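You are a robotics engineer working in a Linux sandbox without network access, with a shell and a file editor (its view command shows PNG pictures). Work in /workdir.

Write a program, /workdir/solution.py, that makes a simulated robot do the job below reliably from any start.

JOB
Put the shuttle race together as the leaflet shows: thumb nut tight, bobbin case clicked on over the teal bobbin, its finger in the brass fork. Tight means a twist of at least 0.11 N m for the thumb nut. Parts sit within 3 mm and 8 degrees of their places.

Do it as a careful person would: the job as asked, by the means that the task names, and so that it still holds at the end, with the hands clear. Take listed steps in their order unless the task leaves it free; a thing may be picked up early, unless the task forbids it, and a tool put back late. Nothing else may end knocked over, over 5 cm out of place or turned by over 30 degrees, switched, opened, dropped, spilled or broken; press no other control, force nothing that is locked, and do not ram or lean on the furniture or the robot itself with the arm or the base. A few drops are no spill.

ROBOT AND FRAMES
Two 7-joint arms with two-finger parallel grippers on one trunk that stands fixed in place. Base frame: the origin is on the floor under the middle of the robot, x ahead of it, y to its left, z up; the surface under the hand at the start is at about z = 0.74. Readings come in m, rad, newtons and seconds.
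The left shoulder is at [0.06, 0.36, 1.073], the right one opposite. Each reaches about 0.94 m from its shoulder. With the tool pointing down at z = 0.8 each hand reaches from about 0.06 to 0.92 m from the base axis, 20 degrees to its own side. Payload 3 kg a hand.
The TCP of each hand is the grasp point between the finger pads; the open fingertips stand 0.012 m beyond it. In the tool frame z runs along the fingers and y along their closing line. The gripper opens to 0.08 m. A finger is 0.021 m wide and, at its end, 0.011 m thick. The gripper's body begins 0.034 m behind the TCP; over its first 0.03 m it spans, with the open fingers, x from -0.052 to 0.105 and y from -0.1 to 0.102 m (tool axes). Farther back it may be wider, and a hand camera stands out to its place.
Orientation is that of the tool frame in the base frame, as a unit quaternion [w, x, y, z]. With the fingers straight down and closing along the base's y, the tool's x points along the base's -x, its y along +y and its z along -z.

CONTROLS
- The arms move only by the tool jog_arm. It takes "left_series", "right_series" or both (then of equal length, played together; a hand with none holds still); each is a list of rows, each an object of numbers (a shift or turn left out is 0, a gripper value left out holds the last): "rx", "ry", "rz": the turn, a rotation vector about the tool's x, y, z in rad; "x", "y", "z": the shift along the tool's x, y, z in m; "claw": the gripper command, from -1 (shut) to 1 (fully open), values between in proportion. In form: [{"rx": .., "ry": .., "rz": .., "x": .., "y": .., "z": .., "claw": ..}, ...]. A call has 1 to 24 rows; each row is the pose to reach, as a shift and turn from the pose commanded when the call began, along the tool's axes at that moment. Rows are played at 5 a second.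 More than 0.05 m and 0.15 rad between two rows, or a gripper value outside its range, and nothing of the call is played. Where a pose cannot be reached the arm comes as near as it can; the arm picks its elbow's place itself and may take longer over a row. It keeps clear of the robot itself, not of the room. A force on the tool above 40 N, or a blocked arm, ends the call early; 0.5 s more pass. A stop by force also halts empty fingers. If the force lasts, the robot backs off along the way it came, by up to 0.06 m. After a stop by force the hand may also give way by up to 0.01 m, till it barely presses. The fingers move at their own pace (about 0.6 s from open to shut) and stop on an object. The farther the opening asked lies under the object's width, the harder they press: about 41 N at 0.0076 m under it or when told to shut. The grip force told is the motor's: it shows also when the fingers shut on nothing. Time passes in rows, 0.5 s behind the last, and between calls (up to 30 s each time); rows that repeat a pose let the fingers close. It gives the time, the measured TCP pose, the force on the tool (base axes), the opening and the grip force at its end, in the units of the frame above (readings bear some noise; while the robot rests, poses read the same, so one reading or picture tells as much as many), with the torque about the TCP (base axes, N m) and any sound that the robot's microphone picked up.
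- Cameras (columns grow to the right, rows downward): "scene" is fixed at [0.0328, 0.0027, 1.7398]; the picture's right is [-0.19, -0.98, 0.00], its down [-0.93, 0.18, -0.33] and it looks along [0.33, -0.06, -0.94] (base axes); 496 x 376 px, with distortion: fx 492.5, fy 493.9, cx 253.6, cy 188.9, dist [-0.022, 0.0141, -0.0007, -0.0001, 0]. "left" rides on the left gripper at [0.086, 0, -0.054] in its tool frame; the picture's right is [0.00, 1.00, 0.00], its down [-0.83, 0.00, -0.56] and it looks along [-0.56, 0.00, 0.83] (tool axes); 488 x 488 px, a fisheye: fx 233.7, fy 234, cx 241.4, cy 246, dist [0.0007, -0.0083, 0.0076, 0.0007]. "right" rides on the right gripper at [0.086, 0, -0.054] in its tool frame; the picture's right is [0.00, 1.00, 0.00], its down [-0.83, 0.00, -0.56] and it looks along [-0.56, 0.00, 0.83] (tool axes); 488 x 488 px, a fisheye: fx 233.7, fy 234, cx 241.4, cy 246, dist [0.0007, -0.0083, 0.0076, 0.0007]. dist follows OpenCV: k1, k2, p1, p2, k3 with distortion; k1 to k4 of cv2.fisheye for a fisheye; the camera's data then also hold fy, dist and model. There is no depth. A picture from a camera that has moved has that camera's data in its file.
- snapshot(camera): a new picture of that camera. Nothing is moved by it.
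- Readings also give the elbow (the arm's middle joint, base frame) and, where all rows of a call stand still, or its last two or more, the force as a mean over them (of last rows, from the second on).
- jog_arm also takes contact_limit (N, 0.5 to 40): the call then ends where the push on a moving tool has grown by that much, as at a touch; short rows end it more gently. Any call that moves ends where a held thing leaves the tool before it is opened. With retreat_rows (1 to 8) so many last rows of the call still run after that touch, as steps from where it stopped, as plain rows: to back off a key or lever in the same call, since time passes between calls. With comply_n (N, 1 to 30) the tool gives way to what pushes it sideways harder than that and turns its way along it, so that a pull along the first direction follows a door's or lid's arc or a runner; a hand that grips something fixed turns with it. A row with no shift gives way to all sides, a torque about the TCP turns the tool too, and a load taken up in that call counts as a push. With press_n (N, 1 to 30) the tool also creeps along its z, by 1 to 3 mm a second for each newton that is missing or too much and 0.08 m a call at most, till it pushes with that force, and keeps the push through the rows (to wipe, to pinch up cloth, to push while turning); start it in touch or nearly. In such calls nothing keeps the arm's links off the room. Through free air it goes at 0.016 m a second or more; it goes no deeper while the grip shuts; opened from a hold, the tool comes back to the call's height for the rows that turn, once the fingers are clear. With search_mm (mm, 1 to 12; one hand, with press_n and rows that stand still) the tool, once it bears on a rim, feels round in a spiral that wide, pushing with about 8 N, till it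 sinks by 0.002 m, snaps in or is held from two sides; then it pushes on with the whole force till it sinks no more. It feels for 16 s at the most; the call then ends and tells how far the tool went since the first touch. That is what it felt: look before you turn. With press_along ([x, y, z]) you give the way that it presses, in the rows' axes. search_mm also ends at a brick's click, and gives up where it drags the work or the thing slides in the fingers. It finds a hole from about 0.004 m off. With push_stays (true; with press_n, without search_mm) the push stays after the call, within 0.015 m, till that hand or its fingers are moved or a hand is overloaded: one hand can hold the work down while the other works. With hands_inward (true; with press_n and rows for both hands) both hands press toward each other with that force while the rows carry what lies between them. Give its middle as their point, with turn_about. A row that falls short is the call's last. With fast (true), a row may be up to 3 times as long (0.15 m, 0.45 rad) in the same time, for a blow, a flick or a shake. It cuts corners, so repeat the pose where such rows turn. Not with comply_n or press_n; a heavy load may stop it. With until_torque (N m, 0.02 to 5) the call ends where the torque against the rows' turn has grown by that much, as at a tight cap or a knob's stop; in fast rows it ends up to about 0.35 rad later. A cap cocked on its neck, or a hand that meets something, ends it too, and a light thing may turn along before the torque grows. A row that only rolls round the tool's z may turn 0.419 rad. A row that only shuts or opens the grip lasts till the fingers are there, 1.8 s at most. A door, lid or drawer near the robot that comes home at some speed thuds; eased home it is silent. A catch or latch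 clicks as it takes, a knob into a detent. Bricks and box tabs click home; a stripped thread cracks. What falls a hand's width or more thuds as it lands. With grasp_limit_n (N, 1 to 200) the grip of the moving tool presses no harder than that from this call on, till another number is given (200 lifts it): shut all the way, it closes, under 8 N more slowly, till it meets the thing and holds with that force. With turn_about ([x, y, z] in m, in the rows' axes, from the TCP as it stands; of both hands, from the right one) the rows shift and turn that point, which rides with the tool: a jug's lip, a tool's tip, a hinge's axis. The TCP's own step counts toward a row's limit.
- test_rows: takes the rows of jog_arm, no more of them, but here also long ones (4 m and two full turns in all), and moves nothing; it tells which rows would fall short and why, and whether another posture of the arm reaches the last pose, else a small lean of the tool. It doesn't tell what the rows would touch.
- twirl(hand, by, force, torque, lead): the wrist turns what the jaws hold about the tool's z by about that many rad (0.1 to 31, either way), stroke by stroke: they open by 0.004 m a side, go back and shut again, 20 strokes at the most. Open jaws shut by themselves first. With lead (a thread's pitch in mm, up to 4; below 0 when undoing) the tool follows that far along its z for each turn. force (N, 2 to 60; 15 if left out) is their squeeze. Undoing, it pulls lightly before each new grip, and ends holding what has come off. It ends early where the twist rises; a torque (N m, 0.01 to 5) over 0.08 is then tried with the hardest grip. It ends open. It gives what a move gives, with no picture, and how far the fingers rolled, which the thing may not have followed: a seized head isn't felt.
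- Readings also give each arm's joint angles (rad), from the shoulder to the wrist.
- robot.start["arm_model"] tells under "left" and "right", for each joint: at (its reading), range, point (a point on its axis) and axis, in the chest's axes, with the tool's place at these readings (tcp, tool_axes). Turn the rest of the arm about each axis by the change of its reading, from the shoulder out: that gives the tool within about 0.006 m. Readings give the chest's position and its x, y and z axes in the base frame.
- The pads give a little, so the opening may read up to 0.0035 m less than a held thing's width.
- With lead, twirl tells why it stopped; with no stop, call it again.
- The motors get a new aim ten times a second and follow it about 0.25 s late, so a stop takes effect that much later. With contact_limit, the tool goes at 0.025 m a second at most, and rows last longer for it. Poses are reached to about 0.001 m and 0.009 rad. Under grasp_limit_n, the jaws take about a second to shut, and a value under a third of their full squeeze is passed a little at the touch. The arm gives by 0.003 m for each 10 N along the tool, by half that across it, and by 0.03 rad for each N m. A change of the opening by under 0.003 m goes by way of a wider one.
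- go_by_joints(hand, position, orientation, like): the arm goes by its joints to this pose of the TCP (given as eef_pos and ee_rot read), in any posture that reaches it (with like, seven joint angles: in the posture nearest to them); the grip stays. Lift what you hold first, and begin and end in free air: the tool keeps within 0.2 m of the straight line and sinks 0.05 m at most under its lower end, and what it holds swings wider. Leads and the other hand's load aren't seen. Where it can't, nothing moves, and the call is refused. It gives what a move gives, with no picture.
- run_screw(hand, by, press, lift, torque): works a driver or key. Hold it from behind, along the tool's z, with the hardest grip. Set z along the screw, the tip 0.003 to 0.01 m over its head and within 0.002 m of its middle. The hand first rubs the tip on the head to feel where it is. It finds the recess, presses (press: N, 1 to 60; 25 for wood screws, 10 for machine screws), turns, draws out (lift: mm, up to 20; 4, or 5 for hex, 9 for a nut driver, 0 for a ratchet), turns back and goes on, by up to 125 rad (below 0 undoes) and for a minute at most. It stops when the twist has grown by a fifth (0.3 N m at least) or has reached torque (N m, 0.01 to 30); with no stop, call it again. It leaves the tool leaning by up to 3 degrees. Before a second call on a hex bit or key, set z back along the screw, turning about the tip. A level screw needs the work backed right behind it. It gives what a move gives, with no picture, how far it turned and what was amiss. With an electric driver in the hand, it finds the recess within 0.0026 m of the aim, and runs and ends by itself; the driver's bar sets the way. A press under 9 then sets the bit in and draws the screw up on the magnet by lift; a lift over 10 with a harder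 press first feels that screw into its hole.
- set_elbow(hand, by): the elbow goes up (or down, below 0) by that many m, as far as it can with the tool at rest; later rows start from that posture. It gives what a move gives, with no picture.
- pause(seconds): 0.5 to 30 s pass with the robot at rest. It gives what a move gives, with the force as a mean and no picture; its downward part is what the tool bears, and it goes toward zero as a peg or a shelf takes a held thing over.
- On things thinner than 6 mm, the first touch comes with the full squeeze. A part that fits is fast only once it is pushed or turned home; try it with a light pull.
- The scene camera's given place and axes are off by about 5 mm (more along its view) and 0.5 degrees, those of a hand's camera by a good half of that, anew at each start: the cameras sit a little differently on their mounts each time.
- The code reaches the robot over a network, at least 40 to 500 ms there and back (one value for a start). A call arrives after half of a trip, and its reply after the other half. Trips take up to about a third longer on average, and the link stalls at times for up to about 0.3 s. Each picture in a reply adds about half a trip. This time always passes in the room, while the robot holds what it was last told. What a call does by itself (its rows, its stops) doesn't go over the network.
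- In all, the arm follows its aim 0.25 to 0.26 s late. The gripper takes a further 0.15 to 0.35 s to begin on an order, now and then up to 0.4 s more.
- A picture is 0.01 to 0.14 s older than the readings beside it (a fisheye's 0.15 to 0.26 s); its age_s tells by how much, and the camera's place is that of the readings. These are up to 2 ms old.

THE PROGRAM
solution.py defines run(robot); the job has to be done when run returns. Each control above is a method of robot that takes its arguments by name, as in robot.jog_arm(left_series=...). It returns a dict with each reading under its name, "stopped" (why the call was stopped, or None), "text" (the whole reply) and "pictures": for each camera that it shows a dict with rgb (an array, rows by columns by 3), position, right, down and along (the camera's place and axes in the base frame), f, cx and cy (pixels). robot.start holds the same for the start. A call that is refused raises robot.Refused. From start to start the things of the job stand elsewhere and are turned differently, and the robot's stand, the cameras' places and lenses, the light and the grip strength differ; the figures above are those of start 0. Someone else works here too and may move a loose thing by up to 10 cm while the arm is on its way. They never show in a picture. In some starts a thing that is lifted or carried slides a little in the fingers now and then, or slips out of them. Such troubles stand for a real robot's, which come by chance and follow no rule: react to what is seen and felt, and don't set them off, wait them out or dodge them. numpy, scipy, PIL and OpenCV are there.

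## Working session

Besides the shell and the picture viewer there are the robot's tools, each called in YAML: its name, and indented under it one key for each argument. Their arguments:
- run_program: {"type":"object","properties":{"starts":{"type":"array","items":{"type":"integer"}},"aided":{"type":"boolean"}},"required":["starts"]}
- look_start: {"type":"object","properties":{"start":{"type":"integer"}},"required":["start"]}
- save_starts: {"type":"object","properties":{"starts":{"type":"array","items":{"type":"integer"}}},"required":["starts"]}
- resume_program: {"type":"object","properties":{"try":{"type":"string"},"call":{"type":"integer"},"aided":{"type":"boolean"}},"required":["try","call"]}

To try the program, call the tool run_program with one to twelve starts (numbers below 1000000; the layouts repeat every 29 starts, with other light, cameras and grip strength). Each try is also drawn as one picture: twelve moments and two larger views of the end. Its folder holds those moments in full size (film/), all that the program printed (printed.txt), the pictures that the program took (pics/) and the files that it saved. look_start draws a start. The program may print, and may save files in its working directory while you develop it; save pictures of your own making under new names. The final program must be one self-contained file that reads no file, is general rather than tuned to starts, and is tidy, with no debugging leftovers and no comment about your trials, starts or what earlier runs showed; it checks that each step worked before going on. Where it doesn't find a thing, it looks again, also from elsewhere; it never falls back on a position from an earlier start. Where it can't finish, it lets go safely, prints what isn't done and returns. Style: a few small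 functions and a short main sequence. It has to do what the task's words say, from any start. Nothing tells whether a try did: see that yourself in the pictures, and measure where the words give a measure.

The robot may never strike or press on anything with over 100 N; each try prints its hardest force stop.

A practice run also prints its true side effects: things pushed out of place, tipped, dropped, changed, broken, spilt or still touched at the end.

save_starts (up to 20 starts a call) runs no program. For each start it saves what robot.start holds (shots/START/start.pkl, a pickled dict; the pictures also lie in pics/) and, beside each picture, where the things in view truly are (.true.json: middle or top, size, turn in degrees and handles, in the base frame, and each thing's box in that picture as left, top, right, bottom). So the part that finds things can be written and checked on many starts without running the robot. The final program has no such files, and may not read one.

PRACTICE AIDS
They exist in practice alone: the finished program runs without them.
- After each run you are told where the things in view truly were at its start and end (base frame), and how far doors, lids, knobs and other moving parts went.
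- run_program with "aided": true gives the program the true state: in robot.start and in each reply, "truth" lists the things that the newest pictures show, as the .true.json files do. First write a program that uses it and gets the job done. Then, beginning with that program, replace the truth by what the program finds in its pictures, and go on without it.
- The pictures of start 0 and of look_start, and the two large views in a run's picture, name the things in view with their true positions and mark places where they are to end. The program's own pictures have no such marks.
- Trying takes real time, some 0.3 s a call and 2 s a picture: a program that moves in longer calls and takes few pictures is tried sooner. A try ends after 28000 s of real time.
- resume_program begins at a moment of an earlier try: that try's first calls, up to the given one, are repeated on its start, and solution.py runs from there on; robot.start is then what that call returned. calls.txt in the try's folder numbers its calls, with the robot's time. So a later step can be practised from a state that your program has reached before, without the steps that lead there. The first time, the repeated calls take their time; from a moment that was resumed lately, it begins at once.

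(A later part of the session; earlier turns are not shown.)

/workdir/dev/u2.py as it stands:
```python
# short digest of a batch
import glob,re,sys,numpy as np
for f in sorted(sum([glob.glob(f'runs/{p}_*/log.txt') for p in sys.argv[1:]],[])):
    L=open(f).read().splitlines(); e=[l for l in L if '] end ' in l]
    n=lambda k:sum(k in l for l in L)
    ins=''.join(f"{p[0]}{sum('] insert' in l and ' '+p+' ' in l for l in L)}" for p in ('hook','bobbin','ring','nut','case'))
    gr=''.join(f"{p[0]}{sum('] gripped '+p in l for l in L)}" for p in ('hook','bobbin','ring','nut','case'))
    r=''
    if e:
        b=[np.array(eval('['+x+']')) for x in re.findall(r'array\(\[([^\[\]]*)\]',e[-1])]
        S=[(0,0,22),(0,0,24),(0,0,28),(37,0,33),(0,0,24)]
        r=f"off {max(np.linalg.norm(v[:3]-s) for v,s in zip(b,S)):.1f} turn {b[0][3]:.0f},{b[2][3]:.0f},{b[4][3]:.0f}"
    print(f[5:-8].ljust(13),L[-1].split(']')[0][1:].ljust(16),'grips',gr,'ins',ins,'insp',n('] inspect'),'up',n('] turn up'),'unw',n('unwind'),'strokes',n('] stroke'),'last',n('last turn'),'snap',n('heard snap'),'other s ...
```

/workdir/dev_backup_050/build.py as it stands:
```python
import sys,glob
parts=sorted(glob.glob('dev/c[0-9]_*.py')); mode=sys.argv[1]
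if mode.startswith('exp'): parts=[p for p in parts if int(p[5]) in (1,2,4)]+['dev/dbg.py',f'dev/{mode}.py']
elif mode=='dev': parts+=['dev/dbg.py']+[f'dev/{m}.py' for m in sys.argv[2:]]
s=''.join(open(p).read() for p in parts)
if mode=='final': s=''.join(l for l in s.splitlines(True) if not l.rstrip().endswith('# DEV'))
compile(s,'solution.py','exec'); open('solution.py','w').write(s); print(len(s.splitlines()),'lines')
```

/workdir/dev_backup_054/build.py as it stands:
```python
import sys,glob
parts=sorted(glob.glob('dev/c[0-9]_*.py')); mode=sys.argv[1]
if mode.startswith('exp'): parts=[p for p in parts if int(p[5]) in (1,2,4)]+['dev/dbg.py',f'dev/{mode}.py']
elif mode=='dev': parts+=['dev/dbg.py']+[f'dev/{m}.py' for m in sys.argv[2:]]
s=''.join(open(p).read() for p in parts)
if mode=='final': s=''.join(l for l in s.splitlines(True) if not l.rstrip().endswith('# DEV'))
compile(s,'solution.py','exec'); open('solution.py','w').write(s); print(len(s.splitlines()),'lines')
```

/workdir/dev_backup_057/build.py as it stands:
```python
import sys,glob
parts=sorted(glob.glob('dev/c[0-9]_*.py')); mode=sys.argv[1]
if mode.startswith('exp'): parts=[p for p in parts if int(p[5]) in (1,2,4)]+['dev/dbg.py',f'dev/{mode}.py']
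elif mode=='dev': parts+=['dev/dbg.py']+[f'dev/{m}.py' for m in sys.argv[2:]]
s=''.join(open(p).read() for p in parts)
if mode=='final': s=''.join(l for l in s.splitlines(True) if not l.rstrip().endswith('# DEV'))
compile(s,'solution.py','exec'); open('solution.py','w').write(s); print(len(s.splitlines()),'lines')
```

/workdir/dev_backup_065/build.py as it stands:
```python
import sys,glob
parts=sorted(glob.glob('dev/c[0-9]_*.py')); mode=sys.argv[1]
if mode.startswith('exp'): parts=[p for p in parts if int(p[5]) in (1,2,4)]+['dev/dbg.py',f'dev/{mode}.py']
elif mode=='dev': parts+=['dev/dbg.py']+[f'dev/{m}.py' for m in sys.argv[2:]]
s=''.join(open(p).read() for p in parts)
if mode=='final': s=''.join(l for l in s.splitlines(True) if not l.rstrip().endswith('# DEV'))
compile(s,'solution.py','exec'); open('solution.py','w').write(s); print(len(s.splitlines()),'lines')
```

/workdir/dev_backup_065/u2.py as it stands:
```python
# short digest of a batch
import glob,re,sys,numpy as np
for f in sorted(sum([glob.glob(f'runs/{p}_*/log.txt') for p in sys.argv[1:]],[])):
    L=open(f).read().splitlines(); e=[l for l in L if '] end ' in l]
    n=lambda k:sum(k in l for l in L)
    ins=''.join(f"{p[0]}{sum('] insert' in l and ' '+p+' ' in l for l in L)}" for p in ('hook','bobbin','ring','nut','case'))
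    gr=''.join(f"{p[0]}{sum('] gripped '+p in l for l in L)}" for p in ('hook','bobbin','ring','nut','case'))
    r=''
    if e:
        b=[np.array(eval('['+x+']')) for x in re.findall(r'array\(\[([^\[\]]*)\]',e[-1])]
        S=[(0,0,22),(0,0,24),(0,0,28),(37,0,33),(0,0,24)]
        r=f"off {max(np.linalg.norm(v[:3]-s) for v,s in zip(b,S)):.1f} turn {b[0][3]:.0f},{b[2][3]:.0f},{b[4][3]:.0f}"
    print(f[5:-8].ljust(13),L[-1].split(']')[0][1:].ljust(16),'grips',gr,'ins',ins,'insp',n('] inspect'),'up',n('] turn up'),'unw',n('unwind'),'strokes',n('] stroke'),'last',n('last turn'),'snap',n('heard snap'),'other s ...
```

run_program:
  starts: [212,27,1058,1077,1]
  aided: true

```text
start 212: the program ran to its end; ended at 41 s after 20 calls; force stops 0; side effects: none; picture: runs/070_start212/film.png
truly, at the start (base frame, m): shuttle race middle [0.426, 0.225, 0.761], turned 4.0 degrees; shuttle hook middle [0.331, -0.14, 0.749], turned -51.0 degrees; teal bobbin middle [0.57, 0.196, 0.746], turned 155.0 degrees; race ring middle [0.351, 0.125, 0.746], turned 155.0 degrees; thumb nut middle [0.568, 0.074, 0.748], turned -159.0 degrees; bobbin case middle [0.463, 0.029, 0.755], turned 40.0 degrees; shuttle parts tray middle [0.479, -0.072, 0.747], turned -92.0 degrees; leaflet middle [0.724, 0.063, 0.873], turned -82.0 degrees; yellow t-shirt middle [0.706, 0.499, 0.777]; green long-sleeved top middle [0.703, -0.303, 0.769]
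truly, at the end (base frame, m): shuttle race middle [0.426, 0.225, 0.761], turned 4.0 degrees; shuttle hook middle [0.331, -0.14, 0.749], turned -51.0 degrees; teal bobbin middle [0.57, 0.196, 0.746], turned 155.0 degrees; race ring middle [0.351, 0.125, 0.746], turned 155.0 degrees; thumb nut middle [0.568, 0.074, 0.748], turned -159.0 degrees; bobbin case middle [0.463, 0.029, 0.755], turned 40.0 degrees

start 27: the program ran to its end; ended at 40 s after 20 calls; force stops 0; side effects: none; picture: runs/070_start27/film.png
truly, at the start (base frame, m): shuttle race middle [0.347, 0.207, 0.761], turned 74.0 degrees; shuttle hook middle [0.307, -0.249, 0.749], turned 13.0 degrees; teal bobbin middle [0.356, 0.032, 0.746], turned 104.0 degrees; race ring middle [0.392, -0.062, 0.756], turned -95.0 degrees; thumb nut middle [0.313, -0.006, 0.748], turned 32.0 degrees; bobbin case middle [0.4, -0.316, 0.749], turned 90.0 degrees; yellow t-shirt middle [0.656, 0.399, 0.777]; shuttle parts tray middle [0.428, -0.148, 0.747], turned -90.0 degrees; leaflet middle [0.671, -0.014, 0.873], turned -96.0 degrees
truly, at the end (base frame, m): shuttle race middle [0.347, 0.207, 0.761], turned 74.0 degrees; shuttle hook middle [0.307, -0.249, 0.749], turned 13.0 degrees; teal bobbin middle [0.356, 0.032, 0.746], turned 104.0 degrees; race ring middle [0.392, -0.062, 0.756], turned -95.0 degrees; thumb nut middle [0.313, -0.006, 0.748], turned 32.0 degrees; bobbin case middle [0.4, -0.316, 0.749], turned 90.0 degrees

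start 1058: the program ran to its end; ended at 39 s after 20 calls; force stops 0; side effects: none; picture: runs/070_start1058/film.png
truly, at the start (base frame, m): shuttle race middle [0.374, 0.329, 0.761], turned 95.0 degrees; shuttle hook middle [0.412, -0.093, 0.755], turned -143.0 degrees; teal bobbin middle [0.309, 0.238, 0.746], turned 66.0 degrees; race ring middle [0.348, 0.197, 0.746], turned -4.0 degrees; thumb nut middle [0.507, -0.187, 0.748], turned 143.0 degrees; bobbin case middle [0.286, -0.047, 0.749], turned -164.0 degrees; shuttle parts tray middle [0.425, -0.06, 0.747], turned -90.0 degrees; leaflet middle [0.664, 0.124, 0.873], turned -83.0 degrees; yellow t-shirt middle [0.656, 0.5, 0.777]
truly, at the end (base frame, m): shuttle race middle [0.374, 0.329, 0.761], turned 95.0 degrees; shuttle hook middle [0.412, -0.093, 0.755], turned -143.0 degrees; teal bobbin middle [0.309, 0.238, 0.746], turned 66.0 degrees; race ring middle [0.348, 0.197, 0.746], turned -4.0 degrees; thumb nut middle [0.507, -0.187, 0.748], turned 143.0 degrees; bobbin case middle [0.286, -0.047, 0.749], turned -164.0 degrees

start 1077: the program ran to its end; ended at 41 s after 20 calls; force stops 0; side effects: none; picture: runs/070_start1077/film.png
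truly, at the start (base frame, m): shuttle race middle [0.468, 0.323, 0.761], turned 174.0 degrees; shuttle hook middle [0.395, -0.196, 0.749], turned -32.0 degrees; teal bobbin middle [0.421, 0.135, 0.746], turned 168.0 degrees; race ring middle [0.524, 0.004, 0.759], turned 166.0 degrees; thumb nut middle [0.507, 0.135, 0.748], turned 0.0 degrees; bobbin case middle [0.592, 0.092, 0.749], turned -14.0 degrees; shuttle parts tray middle [0.44, -0.04, 0.747], turned -92.0 degrees; leaflet middle [0.766, 0.082, 0.873], turned -81.0 degrees; yellow t-shirt middle [0.706, 0.499, 0.777]
truly, at the end (base frame, m): shuttle race middle [0.468, 0.323, 0.761], turned 174.0 degrees; shuttle hook middle [0.395, -0.196, 0.749], turned -32.0 degrees; teal bobbin middle [0.421, 0.135, 0.746], turned 168.0 degrees; race ring middle [0.524, 0.004, 0.759], turned 166.0 degrees; thumb nut middle [0.507, 0.135, 0.748], turned 0.0 degrees; bobbin case middle [0.592, 0.092, 0.749], turned -14.0 degrees

start 1: the program ran to its end; ended at 42 s after 20 calls; force stops 0; side effects: none; picture: runs/070_start1/film.png
truly, at the start (base frame, m): shuttle race middle [0.605, -0.077, 0.761], turned -8.0 degrees; shuttle hook middle [0.647, -0.209, 0.749], turned -94.0 degrees; teal bobbin middle [0.606, -0.385, 0.746], turned -108.0 degrees; race ring middle [0.49, 0.071, 0.746], turned -139.0 degrees; thumb nut middle [0.635, -0.319, 0.748], turned -35.0 degrees; bobbin case middle [0.511, -0.334, 0.755], turned 46.0 degrees; leaflet middle [0.813, -0.154, 0.873], turned -99.0 degrees; shuttle parts tray middle [0.525, -0.26, 0.747], turned -90.0 degrees; yellow t-shirt middle [0.756, 0.299, 0.777]; green long-sleeved top middle [0.753, -0.503, 0.769]
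truly, at the end (base frame, m): shuttle race middle [0.605, -0.077, 0.761], turned -8.0 degrees; shuttle hook middle [0.647, -0.209, 0.749], turned -94.0 degrees; teal bobbin middle [0.606, -0.385, 0.746], turned -108.0 degrees; race ring middle [0.49, 0.071, 0.746], turned -139.0 degrees; thumb nut middle [0.635, -0.319, 0.748], turned -35.0 degrees; bobbin case middle [0.511, -0.334, 0.755], turned 46.0 degrees
```

```bash
cd /workdir; for d in $(ls -d runs/* | tail -5); do echo $d; cut -c1-210 $d/log.txt; done
```

```text
runs/070_start1
[0 c2 4s]   park left [ 0.54  0.16  0.09  1.69 -0.02  1.29  0.63] [ 558.4    3.9 1138.9] [ 419.9  360.3 1380.5] [ 0.01 -0.47 -0.01  1.73 -0.01  1.88  0.  ] 1.9 
[0 c4 7s]   park right [-0.17 -0.43  0.01  2.33  0.    1.24 -0.17] [ 474.9 -428.7 1140.4] [ 420.4 -359.4 1380.1] [-0.   -0.47  0.    1.73  0.    1.87  0.  ] 1.9 
[0 c10 20s]   park right [-0.   -0.47  0.    1.73  0.    1.88  0.  ] [ 420.4 -359.9 1379.9] [ 420.4 -359.9 1379.9] [-0.   -0.47  0.    1.73  0.    1.88  0.  ] 1.0 
[0 c12 25s]   park left [ 0.05 -0.59  0.    2.44  0.01  1.47  0.06] [ 393.4  339.2 1137.2] [ 420.1  360.  1379.7] [ 0.01 -0.47 -0.    1.73  0.    1.88  0.  ] 2.1 
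[0 c18 38s]   park left [ 0.01 -0.47 -0.    1.73  0.    1.88  0.  ] [ 420.2  359.9 1379.8] [ 420.2  359.9 1379.8] [ 0.01 -0.47 -0.    1.73  0.    1.88  0.  ] 0.9 
[0 c20 42s]   park right [ 0.04 -0.59  0.01  2.43  0.01  1.47  0.04] [ 395.3 -340.  1138.6] [ 420.  -359.7 1380.3] [ 0.03 -0.47 -0.02  1.73 -0.01  1.88  0.01] 2.1 
runs/070_start1058
[0 c2 4s]   park left [-0.21 -0.74  0.04  2.56  0.03  1.33 -0.18] [ 383.2  411.2 1142. ] [ 420.   360.1 1379.9] [-0.01 -0.47  0.    1.73  0.    1.88  0.  ] 2.1 
[0 c4 6s]   park right [ 0.34 -0.12  0.49  2.01  0.06  1.24  0.8 ] [ 408.6   34.1 1142.3] [ 419.4 -360.3 1380.9] [ 0.02 -0.47 -0.02  1.73 -0.01  1.88  0.  ] 1.8 
[0 c10 18s]   park right [ 0.02 -0.47 -0.01  1.73 -0.01  1.88  0.01] [ 419.9 -359.8 1380. ] [ 419.9 -359.8 1380. ] [ 0.02 -0.47 -0.01  1.73 -0.01  1.88  0.01] 0.8 
[0 c12 22s]   park left [ 0.04 -0.59  0.01  2.43  0.01  1.48  0.04] [ 394.3  342.1 1141. ] [ 420.3  360.4 1380.1] [ 0.03 -0.47 -0.02  1.73 -0.01  1.88  0.01] 1.9 
[0 c18 35s]   park left [ 0.03 -0.47 -0.02  1.73 -0.01  1.88  0.01] [ 420.   359.9 1380.1] [ 420.   360.  1380.1] [ 0.03 -0.47 -0.02  1.73 -0.01  1.88  0.01] 0.8 
[0 c20 39s]   park right [ 0.06 -0.59 -0.    2.44  0.01  1.47  0.06] [ 395.  -339.8 1137.5] [ 419.8 -360.5 1380. ] [ 0.02 -0.47 -0.01  1.73 -0.01  1.88  0.01] 1.9 
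runs/070_start1077
[0 c2 4s]   park left [-0.23 -0.79  0.03  2.58  0.02  1.34 -0.21] [ 370.7  419.6 1142.6] [ 420.2  359.9 1379.6] [-0.01 -0.47  0.01  1.73  0.    1.88 -0.  ] 2.3 
[0 c4 7s]   park right [ 0.68  0.07  0.08  1.8  -0.01  1.27  0.76] [ 484.5   42.3 1139.7] [ 419.6 -360.1 1380.1] [ 0.   -0.47 -0.    1.74  0.    1.87 -0.  ] 2.1 
[0 c10 20s]   park right [ 0.   -0.47 -0.    1.73  0.    1.88 -0.  ] [ 419.9 -360.  1379.9] [ 419.9 -360.  1379.9] [ 0.   -0.47 -0.    1.73  0.    1.88 -0.  ] 0.9 
[0 c12 24s]   park left [ 0.04 -0.6   0.01  2.43  0.02  1.48  0.04] [ 393.3  340.  1141.9] [ 420.3  360.2 1379.8] [ 0.02 -0.47 -0.02  1.74 -0.01  1.87  0.01] 2.0 
[0 c18 36s]   park left [ 0.02 -0.47 -0.01  1.73 -0.01  1.88  0.01] [ 420.1  359.9 1380.1] [ 420.1  359.9 1380.1] [ 0.02 -0.47 -0.01  1.73 -0.01  1.88  0.01] 0.9 
[0 c20 41s]   park right [ 0.04 -0.59  0.01  2.43  0.01  1.48  0.05] [ 394.6 -341.3 1139.3] [ 420.3 -360.3 1380.1] [ 0.03 -0.47 -0.02  1.73 -0.01  1.88  0.01] 2.0 
runs/070_start212
[0 c2 4s]   park left [-0.07 -0.46  0.01  2.35  0.    1.24 -0.07] [ 472.   385.6 1141.5] [ 419.8  360.3 1380.3] [-0.01 -0.47  0.01  1.73  0.    1.88 -0.01] 1.9 
[0 c4 8s]   park right [ 1.22 -0.13 -0.56  2.02 -0.07  1.24  0.69] [ 482.8  -49.6 1140.1] [ 419.8 -359.8 1380.3] [ 0.01 -0.47 -0.01  1.73 -0.    1.88  0.  ] 2.8 
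[0 c10 20s]   park right [ 0.01 -0.47 -0.01  1.73 -0.    1.88  0.  ] [ 419.9 -360.1 1380. ] [ 419.9 -360.1 1380. ] [ 0.01 -0.47 -0.01  1.73 -0.    1.88  0.  ] 0.8 
[0 c12 24s]   park left [ 0.04 -0.59  0.02  2.43  0.02  1.48  0.05] [ 395.8  338.  1140. ] [ 420.4  360.6 1380. ] [ 0.02 -0.47 -0.02  1.73 -0.01  1.88  0.01] 1.9 
[0 c18 36s]   park left [ 0.02 -0.47 -0.02  1.73 -0.01  1.88  0.01] [ 420.1  360.3 1380. ] [ 420.1  360.3 1380. ] [ 0.02 -0.47 -0.02  1.73 -0.01  1.88  0.01] 0.8 
[0 c20 41s]   park right [ 0.05 -0.59  0.    2.43  0.01  1.47  0.05] [ 396.3 -341.3 1138.8] [ 419.3 -359.9 1380.3] [ 0.   -0.47 -0.    1.73 -0.    1.88  0.  ] 2.0 
runs/070_start27
[0 c2 4s]   park left [-0.07 -0.31  0.02  2.23  0.01  1.23 -0.06] [ 518.6  383.5 1139.8] [ 420.2  359.4 1380. ] [-0.01 -0.47  0.01  1.74  0.    1.87 -0.  ] 1.7 
[0 c4 7s]   park right [-0.05 -0.36  0.7   2.18  0.24  1.25  0.54] [ 408.1  -40.9 1140.5] [ 419.8 -360.7 1380.4] [-0.02 -0.47  0.01  1.73  0.01  1.88 -0.01] 2.0 
[0 c10 19s]   park right [-0.02 -0.47  0.02  1.73  0.01  1.88 -0.01] [ 420.1 -360.2 1380. ] [ 420.1 -360.2 1380. ] [-0.02 -0.47  0.02  1.73  0.01  1.88 -0.01] 0.8 
[0 c12 23s]   park left [ 0.04 -0.59  0.01  2.43  0.01  1.48  0.05] [ 393.7  340.6 1139.9] [ 419.9  360.5 1380.1] [ 0.02 -0.47 -0.02  1.74 -0.01  1.87  0.01] 2.0 
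[0 c18 35s]   park left [ 0.02 -0.47 -0.02  1.74 -0.01  1.87  0.01] [ 419.8  360.  1380. ] [ 419.7  360.  1380. ] [ 0.02 -0.47 -0.02  1.74 -0.01  1.87  0.01] 0.8 
[0 c20 40s]   park right [ 0.03 -0.59  0.02  2.43  0.02  1.47  0.04] [ 396.8 -340.2 1139.8] [ 420.3 -359.5 1380.3] [ 0.02 -0.47 -0.01  1.73 -0.01  1.88  0.01] 2.0 
```

```bash
cd /workdir; python3 dev/build.py dev; sed -i "s/'unw',n('unwind')/'park',n('  park'),'wide',n('WIDE'),'refused',n('REFUSED'),'blk',n('blocked')/" dev/u2.py
```

```text
1345 lines
```

run_program:
  starts: [212,1019,1029,1030,1043,1048,1053,1058,1072,1087,1117,1130]
  aided: true

```text
start 212: the program ran to its end; ended at 700 s after 382 calls; force stops 0; side effects: none; picture: runs/071_start212/film.png
truly, at the start (base frame, m): shuttle race middle [0.426, 0.225, 0.761], turned 4.0 degrees; shuttle hook middle [0.331, -0.14, 0.749], turned -51.0 degrees; teal bobbin middle [0.57, 0.196, 0.746], turned 155.0 degrees; race ring middle [0.351, 0.125, 0.746], turned 155.0 degrees; thumb nut middle [0.568, 0.074, 0.748], turned -159.0 degrees; bobbin case middle [0.463, 0.029, 0.755], turned 40.0 degrees; shuttle parts tray middle [0.479, -0.072, 0.747], turned -92.0 degrees; leaflet middle [0.724, 0.063, 0.873], turned -82.0 degrees; yellow t-shirt middle [0.706, 0.499, 0.777]; green long-sleeved top middle [0.703, -0.303, 0.769]
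truly, at the end (base frame, m): shuttle race middle [0.426, 0.225, 0.761], turned 3.0 degrees; shuttle hook middle [0.427, 0.228, 0.771], turned 1.0 degrees; race ring middle [0.426, 0.225, 0.774], turned 3.0 degrees; thumb nut middle [0.463, 0.227, 0.781], turned -170.0 degrees; bobbin case middle [0.426, 0.23, 0.773], turned 4.0 degrees
truly, parts that move: mailer left front ear turns from 90 (shut) to 0 (open) degrees: -0 at the start, -0 to -0 on the way, -0 at the end; mailer left outer wall turns from 90 (shut) to 0 (open) degrees: -0 at the start, -0 to -0 on the way, -0 at the end; mailer left inner wall turns from 90 (shut) to 0 (open) degrees: 0 at the start, 0 to 0 on the way, 0 at the end
Looking again: the bobbin is no longer there.
Looking again: the bobbin is no longer there.
Looking again: stopped in row 6 (left hand): the held thing left the tool; the commanded pose is now the measured one.
The shuttle race is together.

start 1019: the program ran to its end; ended at 102 s after 60 calls; force stops 0; side effects: none; picture: runs/071_start1019/film.png
truly, at the start (base frame, m): shuttle race middle [0.468, 0.323, 0.761], turned 174.0 degrees; shuttle hook middle [0.395, -0.196, 0.749], turned -32.0 degrees; teal bobbin middle [0.421, 0.135, 0.746], turned 168.0 degrees; race ring middle [0.524, 0.004, 0.759], turned 166.0 degrees; thumb nut middle [0.507, 0.135, 0.748], turned 0.0 degrees; bobbin case middle [0.592, 0.092, 0.749], turned -14.0 degrees; leaflet middle [0.766, 0.082, 0.873], turned -81.0 degrees; shuttle parts tray middle [0.44, -0.04, 0.747], turned -92.0 degrees; green long-sleeved top middle [0.703, -0.303, 0.769]; yellow t-shirt middle [0.706, 0.499, 0.777]
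truly, at the end (base frame, m): shuttle race middle [0.468, 0.323, 0.761], turned 174.0 degrees; shuttle hook middle [0.395, -0.196, 0.749], turned -32.0 degrees; teal bobbin middle [0.421, 0.135, 0.746], turned 168.0 degrees; race ring middle [0.524, 0.004, 0.759], turned 166.0 degrees; thumb nut middle [0.507, 0.135, 0.748], turned 0.0 degrees; bobbin case middle [0.592, 0.092, 0.749], turned -14.0 degrees; yellow t-shirt middle [0.706, 0.499, 0.777]; leaflet middle [0.766, 0.082, 0.873], turned -81.0 degrees
Looking again: the hand did not rise.
Looking again: the hand did not rise.
Looking again: the hand did not rise.
Gave up: the race is not to be seen. Not fitted: hook, bobbin, ring, nut, case.

start 1029: the program ran to its end; ended at 96 s after 59 calls; force stops 0; side effects: none; picture: runs/071_start1029/film.png
truly, at the start (base frame, m): shuttle race middle [0.375, 0.329, 0.761], turned 95.0 degrees; shuttle hook middle [0.412, -0.094, 0.755], turned -143.0 degrees; teal bobbin middle [0.309, 0.238, 0.746], turned 66.0 degrees; race ring middle [0.348, 0.197, 0.746], turned -4.0 degrees; thumb nut middle [0.507, -0.187, 0.748], turned 143.0 degrees; bobbin case middle [0.286, -0.047, 0.749], turned -164.0 degrees; yellow t-shirt middle [0.656, 0.499, 0.777]; leaflet middle [0.664, 0.124, 0.873], turned -83.0 degrees; shuttle parts tray middle [0.425, -0.06, 0.747], turned -90.0 degrees
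truly, at the end (base frame, m): shuttle race middle [0.375, 0.329, 0.761], turned 95.0 degrees; shuttle hook middle [0.412, -0.094, 0.755], turned -143.0 degrees; teal bobbin middle [0.309, 0.238, 0.746], turned 66.0 degrees; race ring middle [0.348, 0.197, 0.746], turned -4.0 degrees; thumb nut middle [0.507, -0.187, 0.748], turned 143.0 degrees; bobbin case middle [0.286, -0.047, 0.749], turned -164.0 degrees; leaflet middle [0.664, 0.124, 0.873], turned -83.0 degrees; yellow t-shirt middle [0.656, 0.499, 0.777]
Looking again: the hand did not rise.
Looking again: the hand did not rise.
Looking again: the hand did not rise.
Gave up: the race is not to be seen. Not fitted: hook, bobbin, ring, nut, case.

start 1030: the program ran to its end; ended at 808 s after 450 calls; force stops 0; side effects: none; picture: runs/071_start1030/film.png
truly, at the start (base frame, m): shuttle race middle [0.531, 0.156, 0.761], turned 43.0 degrees; shuttle hook middle [0.505, -0.059, 0.755], turned 50.0 degrees; teal bobbin middle [0.717, -0.062, 0.746], turned -139.0 degrees; race ring middle [0.475, -0.179, 0.753], turned -84.0 degrees; thumb nut middle [0.651, 0.134, 0.748], turned -171.0 degrees; bobbin case middle [0.656, -0.186, 0.749], turned -46.0 degrees; green long-sleeved top middle [0.803, -0.303, 0.769]; shuttle parts tray middle [0.575, -0.06, 0.747], turned -90.0 degrees
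truly, at the end (base frame, m): shuttle race middle [0.53, 0.156, 0.761], turned 43.0 degrees; shuttle hook middle [0.528, 0.159, 0.771], turned 41.0 degrees; teal bobbin middle [0.531, 0.157, 0.77], turned -104.0 degrees; race ring middle [0.53, 0.156, 0.774], turned 44.0 degrees; thumb nut middle [0.557, 0.181, 0.781], turned 169.0 degrees; bobbin case middle [0.526, 0.161, 0.773], turned 44.0 degrees
Looking again: stopped in row 6 (right hand): the held thing left the tool; the commanded pose is now the measured one.
Looking again: stopped in row 4 (left hand): the held thing left the tool; the commanded pose is now the measured one.
Looking again: stopped in row 3 (left hand): the held thing left the tool; the commanded pose is now the measured one.
Looking again: stopped in row 12 (left hand): the held thing left the tool; the commanded pose is now the measured one.
Looking again: the case did not come up.
The shuttle race is together.

start 1043: the program ran to its end; ended at 96 s after 61 calls; force stops 0; side effects: none; picture: runs/071_start1043/film.png
truly, at the start (base frame, m): shuttle race middle [0.471, 0.304, 0.761], turned 179.0 degrees; shuttle hook middle [0.5, 0.1, 0.749], turned 177.0 degrees; teal bobbin middle [0.402, 0.21, 0.746], turned 91.0 degrees; race ring middle [0.342, 0.021, 0.757], turned 57.0 degrees; thumb nut middle [0.346, 0.139, 0.748], turned 64.0 degrees; bobbin case middle [0.36, -0.143, 0.755], turned -38.0 degrees; leaflet middle [0.709, 0.088, 0.873], turned -92.0 degrees; shuttle parts tray middle [0.425, -0.06, 0.747], turned -90.0 degrees; yellow t-shirt middle [0.656, 0.499, 0.777]; green long-sleeved top middle [0.653, -0.303, 0.769]
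truly, at the end (base frame, m): shuttle race middle [0.471, 0.304, 0.761], turned 179.0 degrees; shuttle hook middle [0.5, 0.1, 0.749], turned 177.0 degrees; teal bobbin middle [0.402, 0.21, 0.746], turned 91.0 degrees; race ring middle [0.342, 0.021, 0.757], turned 57.0 degrees; thumb nut middle [0.346, 0.139, 0.748], turned 64.0 degrees; bobbin case middle [0.36, -0.143, 0.755], turned -38.0 degrees; leaflet middle [0.709, 0.088, 0.873], turned -92.0 degrees; yellow t-shirt middle [0.656, 0.499, 0.777]
Looking again: the hand did not rise.
Looking again: the hand did not rise.
Looking again: the hand did not rise.
Gave up: the race is not to be seen. Not fitted: hook, bobbin, ring, nut, case.

start 1048: the program ran to its end; ended at 99 s after 60 calls; force stops 0; side effects: none; picture: runs/071_start1048/film.png
truly, at the start (base frame, m): shuttle race middle [0.468, 0.323, 0.761], turned 174.0 degrees; shuttle hook middle [0.395, -0.196, 0.749], turned -32.0 degrees; teal bobbin middle [0.421, 0.135, 0.746], turned 168.0 degrees; race ring middle [0.524, 0.004, 0.759], turned 166.0 degrees; thumb nut middle [0.507, 0.135, 0.748], turned 0.0 degrees; bobbin case middle [0.592, 0.092, 0.749], turned -14.0 degrees; shuttle parts tray middle [0.44, -0.04, 0.747], turned -92.0 degrees; leaflet middle [0.766, 0.082, 0.873], turned -81.0 degrees; yellow t-shirt middle [0.706, 0.5, 0.777]
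truly, at the end (base frame, m): shuttle race middle [0.468, 0.323, 0.761], turned 174.0 degrees; shuttle hook middle [0.395, -0.196, 0.749], turned -32.0 degrees; teal bobbin middle [0.421, 0.135, 0.746], turned 168.0 degrees; race ring middle [0.524, 0.004, 0.759], turned 166.0 degrees; thumb nut middle [0.507, 0.135, 0.748], turned 0.0 degrees; bobbin case middle [0.592, 0.092, 0.749], turned -14.0 degrees; yellow t-shirt middle [0.706, 0.5, 0.777]
Looking again: the hand did not rise.
Looking again: the hand did not rise.
Looking again: the hand did not rise.
Gave up: the race is not to be seen. Not fitted: hook, bobbin, ring, nut, case.

start 1053: the program ran to its end; ended at 666 s after 363 calls; force stops 0; side effects: none; picture: runs/071_start1053/film.png
truly, at the start (base frame, m): shuttle race middle [0.426, 0.225, 0.761], turned 4.0 degrees; shuttle hook middle [0.331, -0.139, 0.749], turned -51.0 degrees; teal bobbin middle [0.57, 0.196, 0.746], turned 155.0 degrees; race ring middle [0.351, 0.125, 0.746], turned 156.0 degrees; thumb nut middle [0.568, 0.074, 0.748], turned -159.0 degrees; bobbin case middle [0.463, 0.029, 0.755], turned 40.0 degrees; shuttle parts tray middle [0.479, -0.072, 0.747], turned -92.0 degrees; leaflet middle [0.724, 0.063, 0.873], turned -82.0 degrees; yellow t-shirt middle [0.706, 0.5, 0.777]; green long-sleeved top middle [0.703, -0.303, 0.769]
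truly, at the end (base frame, m): shuttle race middle [0.426, 0.226, 0.761], turned 4.0 degrees; shuttle hook middle [0.426, 0.229, 0.771], turned 3.0 degrees; race ring middle [0.425, 0.226, 0.774], turned 4.0 degrees; thumb nut middle [0.463, 0.228, 0.781], turned -172.0 degrees; bobbin case middle [0.426, 0.231, 0.773], turned 5.0 degrees
truly, parts that move: mailer front wall turns from 90 (shut) to 0 (open) degrees: 0 at the start, 0 to 0 on the way, 0 at the end
The shuttle race is together.

start 1058: the program ran to its end; ended at 95 s after 62 calls; force stops 0; side effects: none; picture: runs/071_start1058/film.png
truly, at the start (base frame, m): shuttle race middle [0.374, 0.329, 0.761], turned 95.0 degrees; shuttle hook middle [0.412, -0.093, 0.755], turned -143.0 degrees; teal bobbin middle [0.309, 0.238, 0.746], turned 66.0 degrees; race ring middle [0.348, 0.197, 0.746], turned -4.0 degrees; thumb nut middle [0.507, -0.187, 0.748], turned 143.0 degrees; bobbin case middle [0.286, -0.047, 0.749], turned -164.0 degrees; shuttle parts tray middle [0.425, -0.06, 0.747], turned -90.0 degrees; leaflet middle [0.664, 0.124, 0.873], turned -83.0 degrees; yellow t-shirt middle [0.656, 0.5, 0.777]
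truly, at the end (base frame, m): shuttle race middle [0.374, 0.329, 0.761], turned 95.0 degrees; shuttle hook middle [0.412, -0.093, 0.755], turned -143.0 degrees; teal bobbin middle [0.309, 0.238, 0.746], turned 66.0 degrees; race ring middle [0.348, 0.197, 0.746], turned -4.0 degrees; thumb nut middle [0.507, -0.187, 0.748], turned 143.0 degrees; bobbin case middle [0.286, -0.047, 0.749], turned -164.0 degrees; leaflet middle [0.664, 0.124, 0.873], turned -83.0 degrees; yellow t-shirt middle [0.656, 0.5, 0.777]
Looking again: the hand did not rise.
Looking again: the hand did not rise.
Looking again: the hand did not rise.
Gave up: the race is not to be seen. Not fitted: hook, bobbin, ring, nut, case.

start 1072: the program ran to its end; ended at 94 s after 62 calls; force stops 0; side effects: none; picture: runs/071_start1072/film.png
truly, at the start (base frame, m): shuttle race middle [0.471, 0.304, 0.761], turned 179.0 degrees; shuttle hook middle [0.5, 0.1, 0.749], turned 177.0 degrees; teal bobbin middle [0.402, 0.21, 0.746], turned 91.0 degrees; race ring middle [0.342, 0.021, 0.757], turned 57.0 degrees; thumb nut middle [0.346, 0.139, 0.748], turned 64.0 degrees; bobbin case middle [0.36, -0.143, 0.755], turned -38.0 degrees; leaflet middle [0.709, 0.088, 0.873], turned -92.0 degrees; shuttle parts tray middle [0.425, -0.06, 0.747], turned -90.0 degrees; yellow t-shirt middle [0.656, 0.499, 0.777]
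truly, at the end (base frame, m): shuttle race middle [0.471, 0.304, 0.761], turned 179.0 degrees; shuttle hook middle [0.5, 0.1, 0.749], turned 177.0 degrees; teal bobbin middle [0.402, 0.21, 0.746], turned 91.0 degrees; race ring middle [0.342, 0.021, 0.757], turned 57.0 degrees; thumb nut middle [0.346, 0.139, 0.748], turned 64.0 degrees; bobbin case middle [0.36, -0.143, 0.755], turned -38.0 degrees; leaflet middle [0.709, 0.088, 0.873], turned -92.0 degrees; yellow t-shirt middle [0.656, 0.499, 0.777]
Looking again: the hand did not rise.
Looking again: the hand did not rise.
Looking again: the hand did not rise.
Gave up: the race is not to be seen. Not fitted: hook, bobbin, ring, nut, case.

start 1087: the program ran to its end; ended at 102 s after 61 calls; force stops 0; side effects: none; picture: runs/071_start1087/film.png
truly, at the start (base frame, m): shuttle race middle [0.375, 0.329, 0.761], turned 95.0 degrees; shuttle hook middle [0.412, -0.094, 0.755], turned -143.0 degrees; teal bobbin middle [0.309, 0.238, 0.746], turned 66.0 degrees; race ring middle [0.348, 0.197, 0.746], turned -4.0 degrees; thumb nut middle [0.507, -0.187, 0.748], turned 143.0 degrees; bobbin case middle [0.286, -0.047, 0.749], turned -164.0 degrees; leaflet middle [0.664, 0.124, 0.873], turned -83.0 degrees; shuttle parts tray middle [0.425, -0.06, 0.747], turned -90.0 degrees; yellow t-shirt middle [0.656, 0.499, 0.777]
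truly, at the end (base frame, m): shuttle race middle [0.375, 0.329, 0.761], turned 95.0 degrees; shuttle hook middle [0.412, -0.094, 0.755], turned -143.0 degrees; teal bobbin middle [0.309, 0.238, 0.746], turned 66.0 degrees; race ring middle [0.348, 0.197, 0.746], turned -4.0 degrees; thumb nut middle [0.507, -0.187, 0.748], turned 143.0 degrees; bobbin case middle [0.286, -0.047, 0.749], turned -164.0 degrees; leaflet middle [0.664, 0.124, 0.873], turned -83.0 degrees; yellow t-shirt middle [0.656, 0.499, 0.777]
Looking again: the hand did not rise.
Looking again: the hand did not rise.
Looking again: the hand did not rise.
Gave up: the race is not to be seen. Not fitted: hook, bobbin, ring, nut, case.

start 1117: the program ran to its end; ended at 1052 s after 479 calls; force stops 0; side effects: none; picture: runs/071_start1117/film.png
truly, at the start (base frame, m): shuttle race middle [0.531, 0.156, 0.761], turned 43.0 degrees; shuttle hook middle [0.505, -0.059, 0.755], turned 50.0 degrees; teal bobbin middle [0.717, -0.062, 0.746], turned -139.0 degrees; race ring middle [0.475, -0.179, 0.753], turned -84.0 degrees; thumb nut middle [0.651, 0.134, 0.748], turned -171.0 degrees; bobbin case middle [0.656, -0.186, 0.749], turned -46.0 degrees; shuttle parts tray middle [0.575, -0.06, 0.747], turned -90.0 degrees; green long-sleeved top middle [0.803, -0.303, 0.769]; leaflet middle [0.868, 0.161, 0.873], turned -86.0 degrees; yellow t-shirt middle [0.806, 0.5, 0.777]
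truly, at the end (base frame, m): shuttle race middle [0.548, 0.231, 0.761], turned 42.0 degrees; shuttle hook middle [0.546, 0.233, 0.771], turned 41.0 degrees; race ring middle [0.548, 0.23, 0.774], turned 42.0 degrees; thumb nut middle [0.575, 0.256, 0.781], turned 168.0 degrees; bobbin case middle [0.544, 0.235, 0.773], turned 41.0 degrees
The shuttle race is together.

start 1130: the program ran to its end; ended at 91 s after 58 calls; force stops 0; side effects: none; picture: runs/071_start1130/film.png
truly, at the start (base frame, m): shuttle race middle [0.471, 0.304, 0.761], turned 179.0 degrees; shuttle hook middle [0.5, 0.1, 0.749], turned 177.0 degrees; teal bobbin middle [0.402, 0.21, 0.746], turned 91.0 degrees; race ring middle [0.342, 0.021, 0.757], turned 57.0 degrees; thumb nut middle [0.346, 0.139, 0.748], turned 64.0 degrees; bobbin case middle [0.36, -0.143, 0.755], turned -38.0 degrees; leaflet middle [0.709, 0.088, 0.873], turned -92.0 degrees; shuttle parts tray middle [0.425, -0.06, 0.747], turned -90.0 degrees; yellow t-shirt middle [0.656, 0.499, 0.777]
truly, at the end (base frame, m): shuttle race middle [0.471, 0.304, 0.761], turned 179.0 degrees; shuttle hook middle [0.5, 0.1, 0.749], turned 177.0 degrees; teal bobbin middle [0.402, 0.21, 0.746], turned 91.0 degrees; race ring middle [0.342, 0.021, 0.757], turned 57.0 degrees; thumb nut middle [0.346, 0.139, 0.748], turned 64.0 degrees; bobbin case middle [0.36, -0.143, 0.755], turned -38.0 degrees; leaflet middle [0.709, 0.088, 0.873], turned -92.0 degrees; yellow t-shirt middle [0.656, 0.499, 0.777]
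Looking again: the hand did not rise.
Looking again: the hand did not rise.
Looking again: the hand did not rise.
Gave up: the race is not to be seen. Not fitted: hook, bobbin, ring, nut, case.
```

```bash
cd /workdir; n=$(ls runs | tail -1 | cut -c1-3); python3 dev/u2.py $n | cut -c1-230; grep -h "WIDE right\|REFUSED\|blocked" runs/${n}_*/log.txt | cut -c1-200 | head -20
```

```text
071_start1019 12 c60 102s      grips h0b0r0n0c0 ins h0b0r0n0c0 insp 0 up 0 park 4 wide 0 refused 0 blk 0 strokes 0 last 0 snap 0 other sounds 0 off 528.0 turn 154,-8,172 | the hand did not rise.; the hand did not rise.; the hand d
071_start1029 12 c59 96s       grips h0b0r0n0c0 ins h0b0r0n0c0 insp 0 up 0 park 4 wide 0 refused 0 blk 0 strokes 0 last 0 snap 0 other sounds 0 off 570.1 turn 122,-99,101 | the hand did not rise.; the hand did not rise.; the hand 
071_start1030 80 c450 808s     grips h1b2r4n1c2 ins h2b2r1n2c1 insp 17 up 0 park 9 wide 0 refused 0 blk 0 strokes 12 last 1 snap 1 other sounds 0 off 1.4 turn -2,1,1 | stopped in row 6 (right hand): t; stopped in row 4 (left hand)
071_start1043 12 c61 96s       grips h0b0r0n0c0 ins h0b0r0n0c0 insp 0 up 0 park 4 wide 0 refused 0 blk 0 strokes 0 last 0 snap 0 other sounds 0 off 466.2 turn -2,-122,143 | the hand did not rise.; the hand did not rise.; the hand 
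071_start1048 12 c60 99s       grips h0b0r0n0c0 ins h0b0r0n0c0 insp 0 up 0 park 4 wide 0 refused 0 blk 0 strokes 0 last 0 snap 0 other sounds 0 off 528.0 turn 154,-8,172 | the hand did not rise.; the hand did not rise.; the hand d
071_start1053 65 c363 666s     grips h1b1r1n1c1 ins h5b1r1n1c2 insp 13 up 0 park 6 wide 0 refused 0 blk 0 strokes 12 last 1 snap 1 other sounds 0 off 1.0 turn -1,-0,1 |
071_start1058 12 c62 95s       grips h0b0r0n0c0 ins h0b0r0n0c0 insp 0 up 0 park 4 wide 0 refused 0 blk 0 strokes 0 last 0 snap 0 other sounds 0 off 570.3 turn 122,-99,101 | the hand did not rise.; the hand did not rise.; the hand 
071_start1072 12 c62 94s       grips h0b0r0n0c0 ins h0b0r0n0c0 insp 0 up 0 park 4 wide 0 refused 0 blk 0 strokes 0 last 0 snap 0 other sounds 0 off 466.2 turn -2,-122,143 | the hand did not rise.; the hand did not rise.; the hand 
071_start1087 12 c61 102s      grips h0b0r0n0c0 ins h0b0r0n0c0 insp 0 up 0 park 4 wide 0 refused 0 blk 0 strokes 0 last 0 snap 0 other sounds 0 off 570.1 turn 122,-99,101 | the hand did not rise.; the hand did not rise.; the hand 
071_start1117 85 c479 1052s    grips h1b1r1n1c6 ins h1b1r1n1c1 insp 19 up 0 park 10 wide 0 refused 0 blk 0 strokes 12 last 1 snap 1 other sounds 0 off 1.0 turn -1,-0,-1 |
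071_start1130 12 c58 91s       grips h0b0r0n0c0 ins h0b0r0n0c0 insp 0 up 0 park 4 wide 0 refused 0 blk 0 strokes 0 last 0 snap 0 other sounds 0 off 466.2 turn -2,-122,143 | the hand did not rise.; the hand did not rise.; the hand 
071_start212  72 c382 700s     grips h1b1r1n1c2 ins h1b1r1n1c1 insp 17 up 0 park 6 wide 0 refused 0 blk 0 strokes 12 last 1 snap 1 other sounds 0 off 1.4 turn -2,0,1 | the bobbin is no longer there.; the bobbin is no longer there.
```

```bash
cd /workdir; tail -16 runs/071_start1019/log.txt | grep -v "^ \|^Trace" | cut -c1-260;  tail -12 runs/071_start1043/log.txt | grep "SHORT\|stopped" | cut -c1-300; grep -h "SHORT\|stopped" runs/071_start1043/log.txt runs/071_start1029/log.txt | cut -c1-260 | head -12
```

```text
[12 c55 97s]   SHORT right [ 458.5  299.3 1077. ] 80.16 [ 0.87  0.9   0.37  0.71 -0.29  1.56 -2.1 ] : row 1 (row 1: the arm would meet the other arm; short by 0.021 m and 0.0 rad)
[12 c56 98s]   jog  [ 0.11  0.38 63.    0.   -0.   -0.  ] {} at [ 458.5   299.3  1077.     -0.18    0.53 -175.99] [-0.8, -0.1, -1.3]
[12 c56 98s] PRINT Looking again: the hand did not rise.
[12 c56 98s] PRINT Gave up: the race is not to be seen. Not fitted: hook, bobbin, ring, nut, case.
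[12 c56 98s] Traceback (most recent call last):
<run_path>.Lost: the race is not to be seen

[12 c58 100s]   park left [ 0.03 -0.47 -0.02  1.73 -0.01  1.88  0.01] [ 420.  360. 1380.] [ 420.   359.9 1380. ] [ 0.03 -0.47 -0.02  1.73 -0.01  1.88  0.01] 0.8 
[12 c59 100s]   SHORT right [ 458.5  299.3 1077. ] 80.16 [ 0.87  0.9   0.37  0.71 -0.29  1.56 -2.1 ] : row 1 (row 1: the arm would meet the other arm; short by 0.021 m and 0.0 rad)
[12 c60 102s]   jog  [ 0.11  0.38 63.    0.   -0.   -0.  ] {} at [ 458.5   299.3  1077.     -0.18    0.53 -175.99] [0.0, 0.0, 0.4]
[12 c60 102s] end ('hook', array([ 20. , 527.2,   0. , 154. ]), 0) ('bobbin', array([ 27.1, 191.9,   0. ,  -6. ]), 0) ('ring', array([-89. , 311.4,   6. ,  -8. ]), 7) ('nut', array([ -58.4,  182.9,    0. , -174. ]), 0) ('case', array([-146.7,  222.5,    0. ,  
[12 c60 95s]   SHORT right [ 462.3  297.8 1079.7] 70.03 [ 0.91  0.91  0.28  0.68 -0.22  1.57 -1.95] : row 1 (row 1: the arm would meet the other arm; short by 0.021 m and 0.0 rad)
[9 c41 73s]   SHORT right [408.2 325.7 821.7] 24.64 [ 0.93  1.05  0.27  1.11 -0.27  1.02 -1.1 ] : row 1
[10 c45 78s]   SHORT right [394.5 304.9 821.5] 75.03 [ 0.91  0.94  0.27  1.3  -0.27  0.93 -1.96] : row 1
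[12 c52 87s]   SHORT right [ 462.2  297.7 1079.8] 70.02 [ 0.91  0.91  0.28  0.68 -0.22  1.57 -1.95] : row 10 (row 10: the arm would meet the other arm; short by 0.033 m and 0.0 rad)
[12 c54 89s]   SHORT right [ 462.3  297.8 1079.7] 70.03 [ 0.91  0.91  0.28  0.68 -0.22  1.57 -1.95] : row 1 (row 1: the arm would meet the other arm; short by 0.02 m and 0.0 rad)
[12 c56 91s]   SHORT right [ 462.3  297.8 1079.7] 70.03 [ 0.91  0.91  0.28  0.68 -0.22  1.57 -1.95] : row 1 (row 1: the arm would meet the other arm; short by 0.019 m and 0.0 rad)
[12 c60 95s]   SHORT right [ 462.3  297.8 1079.7] 70.03 [ 0.91  0.91  0.28  0.68 -0.22  1.57 -1.95] : row 1 (row 1: the arm would meet the other arm; short by 0.021 m and 0.0 rad)
[9 c38 71s]   SHORT right [314.3 367.3 821.7] 24.5 [ 1.    1.08  0.38  1.08 -0.38  1.05 -1.06] : row 1
[10 c43 78s]   SHORT right [300.5 315.6 821.4] 74.92 [ 1.05  0.85  0.23  1.47 -0.23  0.85 -1.97] : row 1
[12 c49 86s]   SHORT right [ 374.5  327.8 1076.3] 69.8 [ 1.    0.78  0.26  0.92 -0.18  1.47 -1.94] : row 9 (row 9: the arm would meet the other arm; short by 0.006 m and 0.0 rad)
[12 c52 89s]   SHORT right [ 374.6  327.7 1076.1] 69.81 [ 1.    0.78  0.26  0.92 -0.18  1.47 -1.94] : row 1 (row 1: the arm would meet the other arm; short by 0.022 m and 0.0 rad)
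[12 c54 91s]   SHORT right [ 374.6  327.7 1076.1] 69.81 [ 1.    0.78  0.26  0.92 -0.18  1.47 -1.94] : row 1 (row 1: the arm would meet the other arm; short by 0.022 m and 0.0 rad)
[12 c58 95s]   SHORT right [ 374.6  327.7 1076.1] 69.81 [ 1.    0.78  0.26  0.92 -0.18  1.47 -1.94] : row 1 (row 1: the arm would meet the other arm; short by 0.021 m and 0.0 rad)
```

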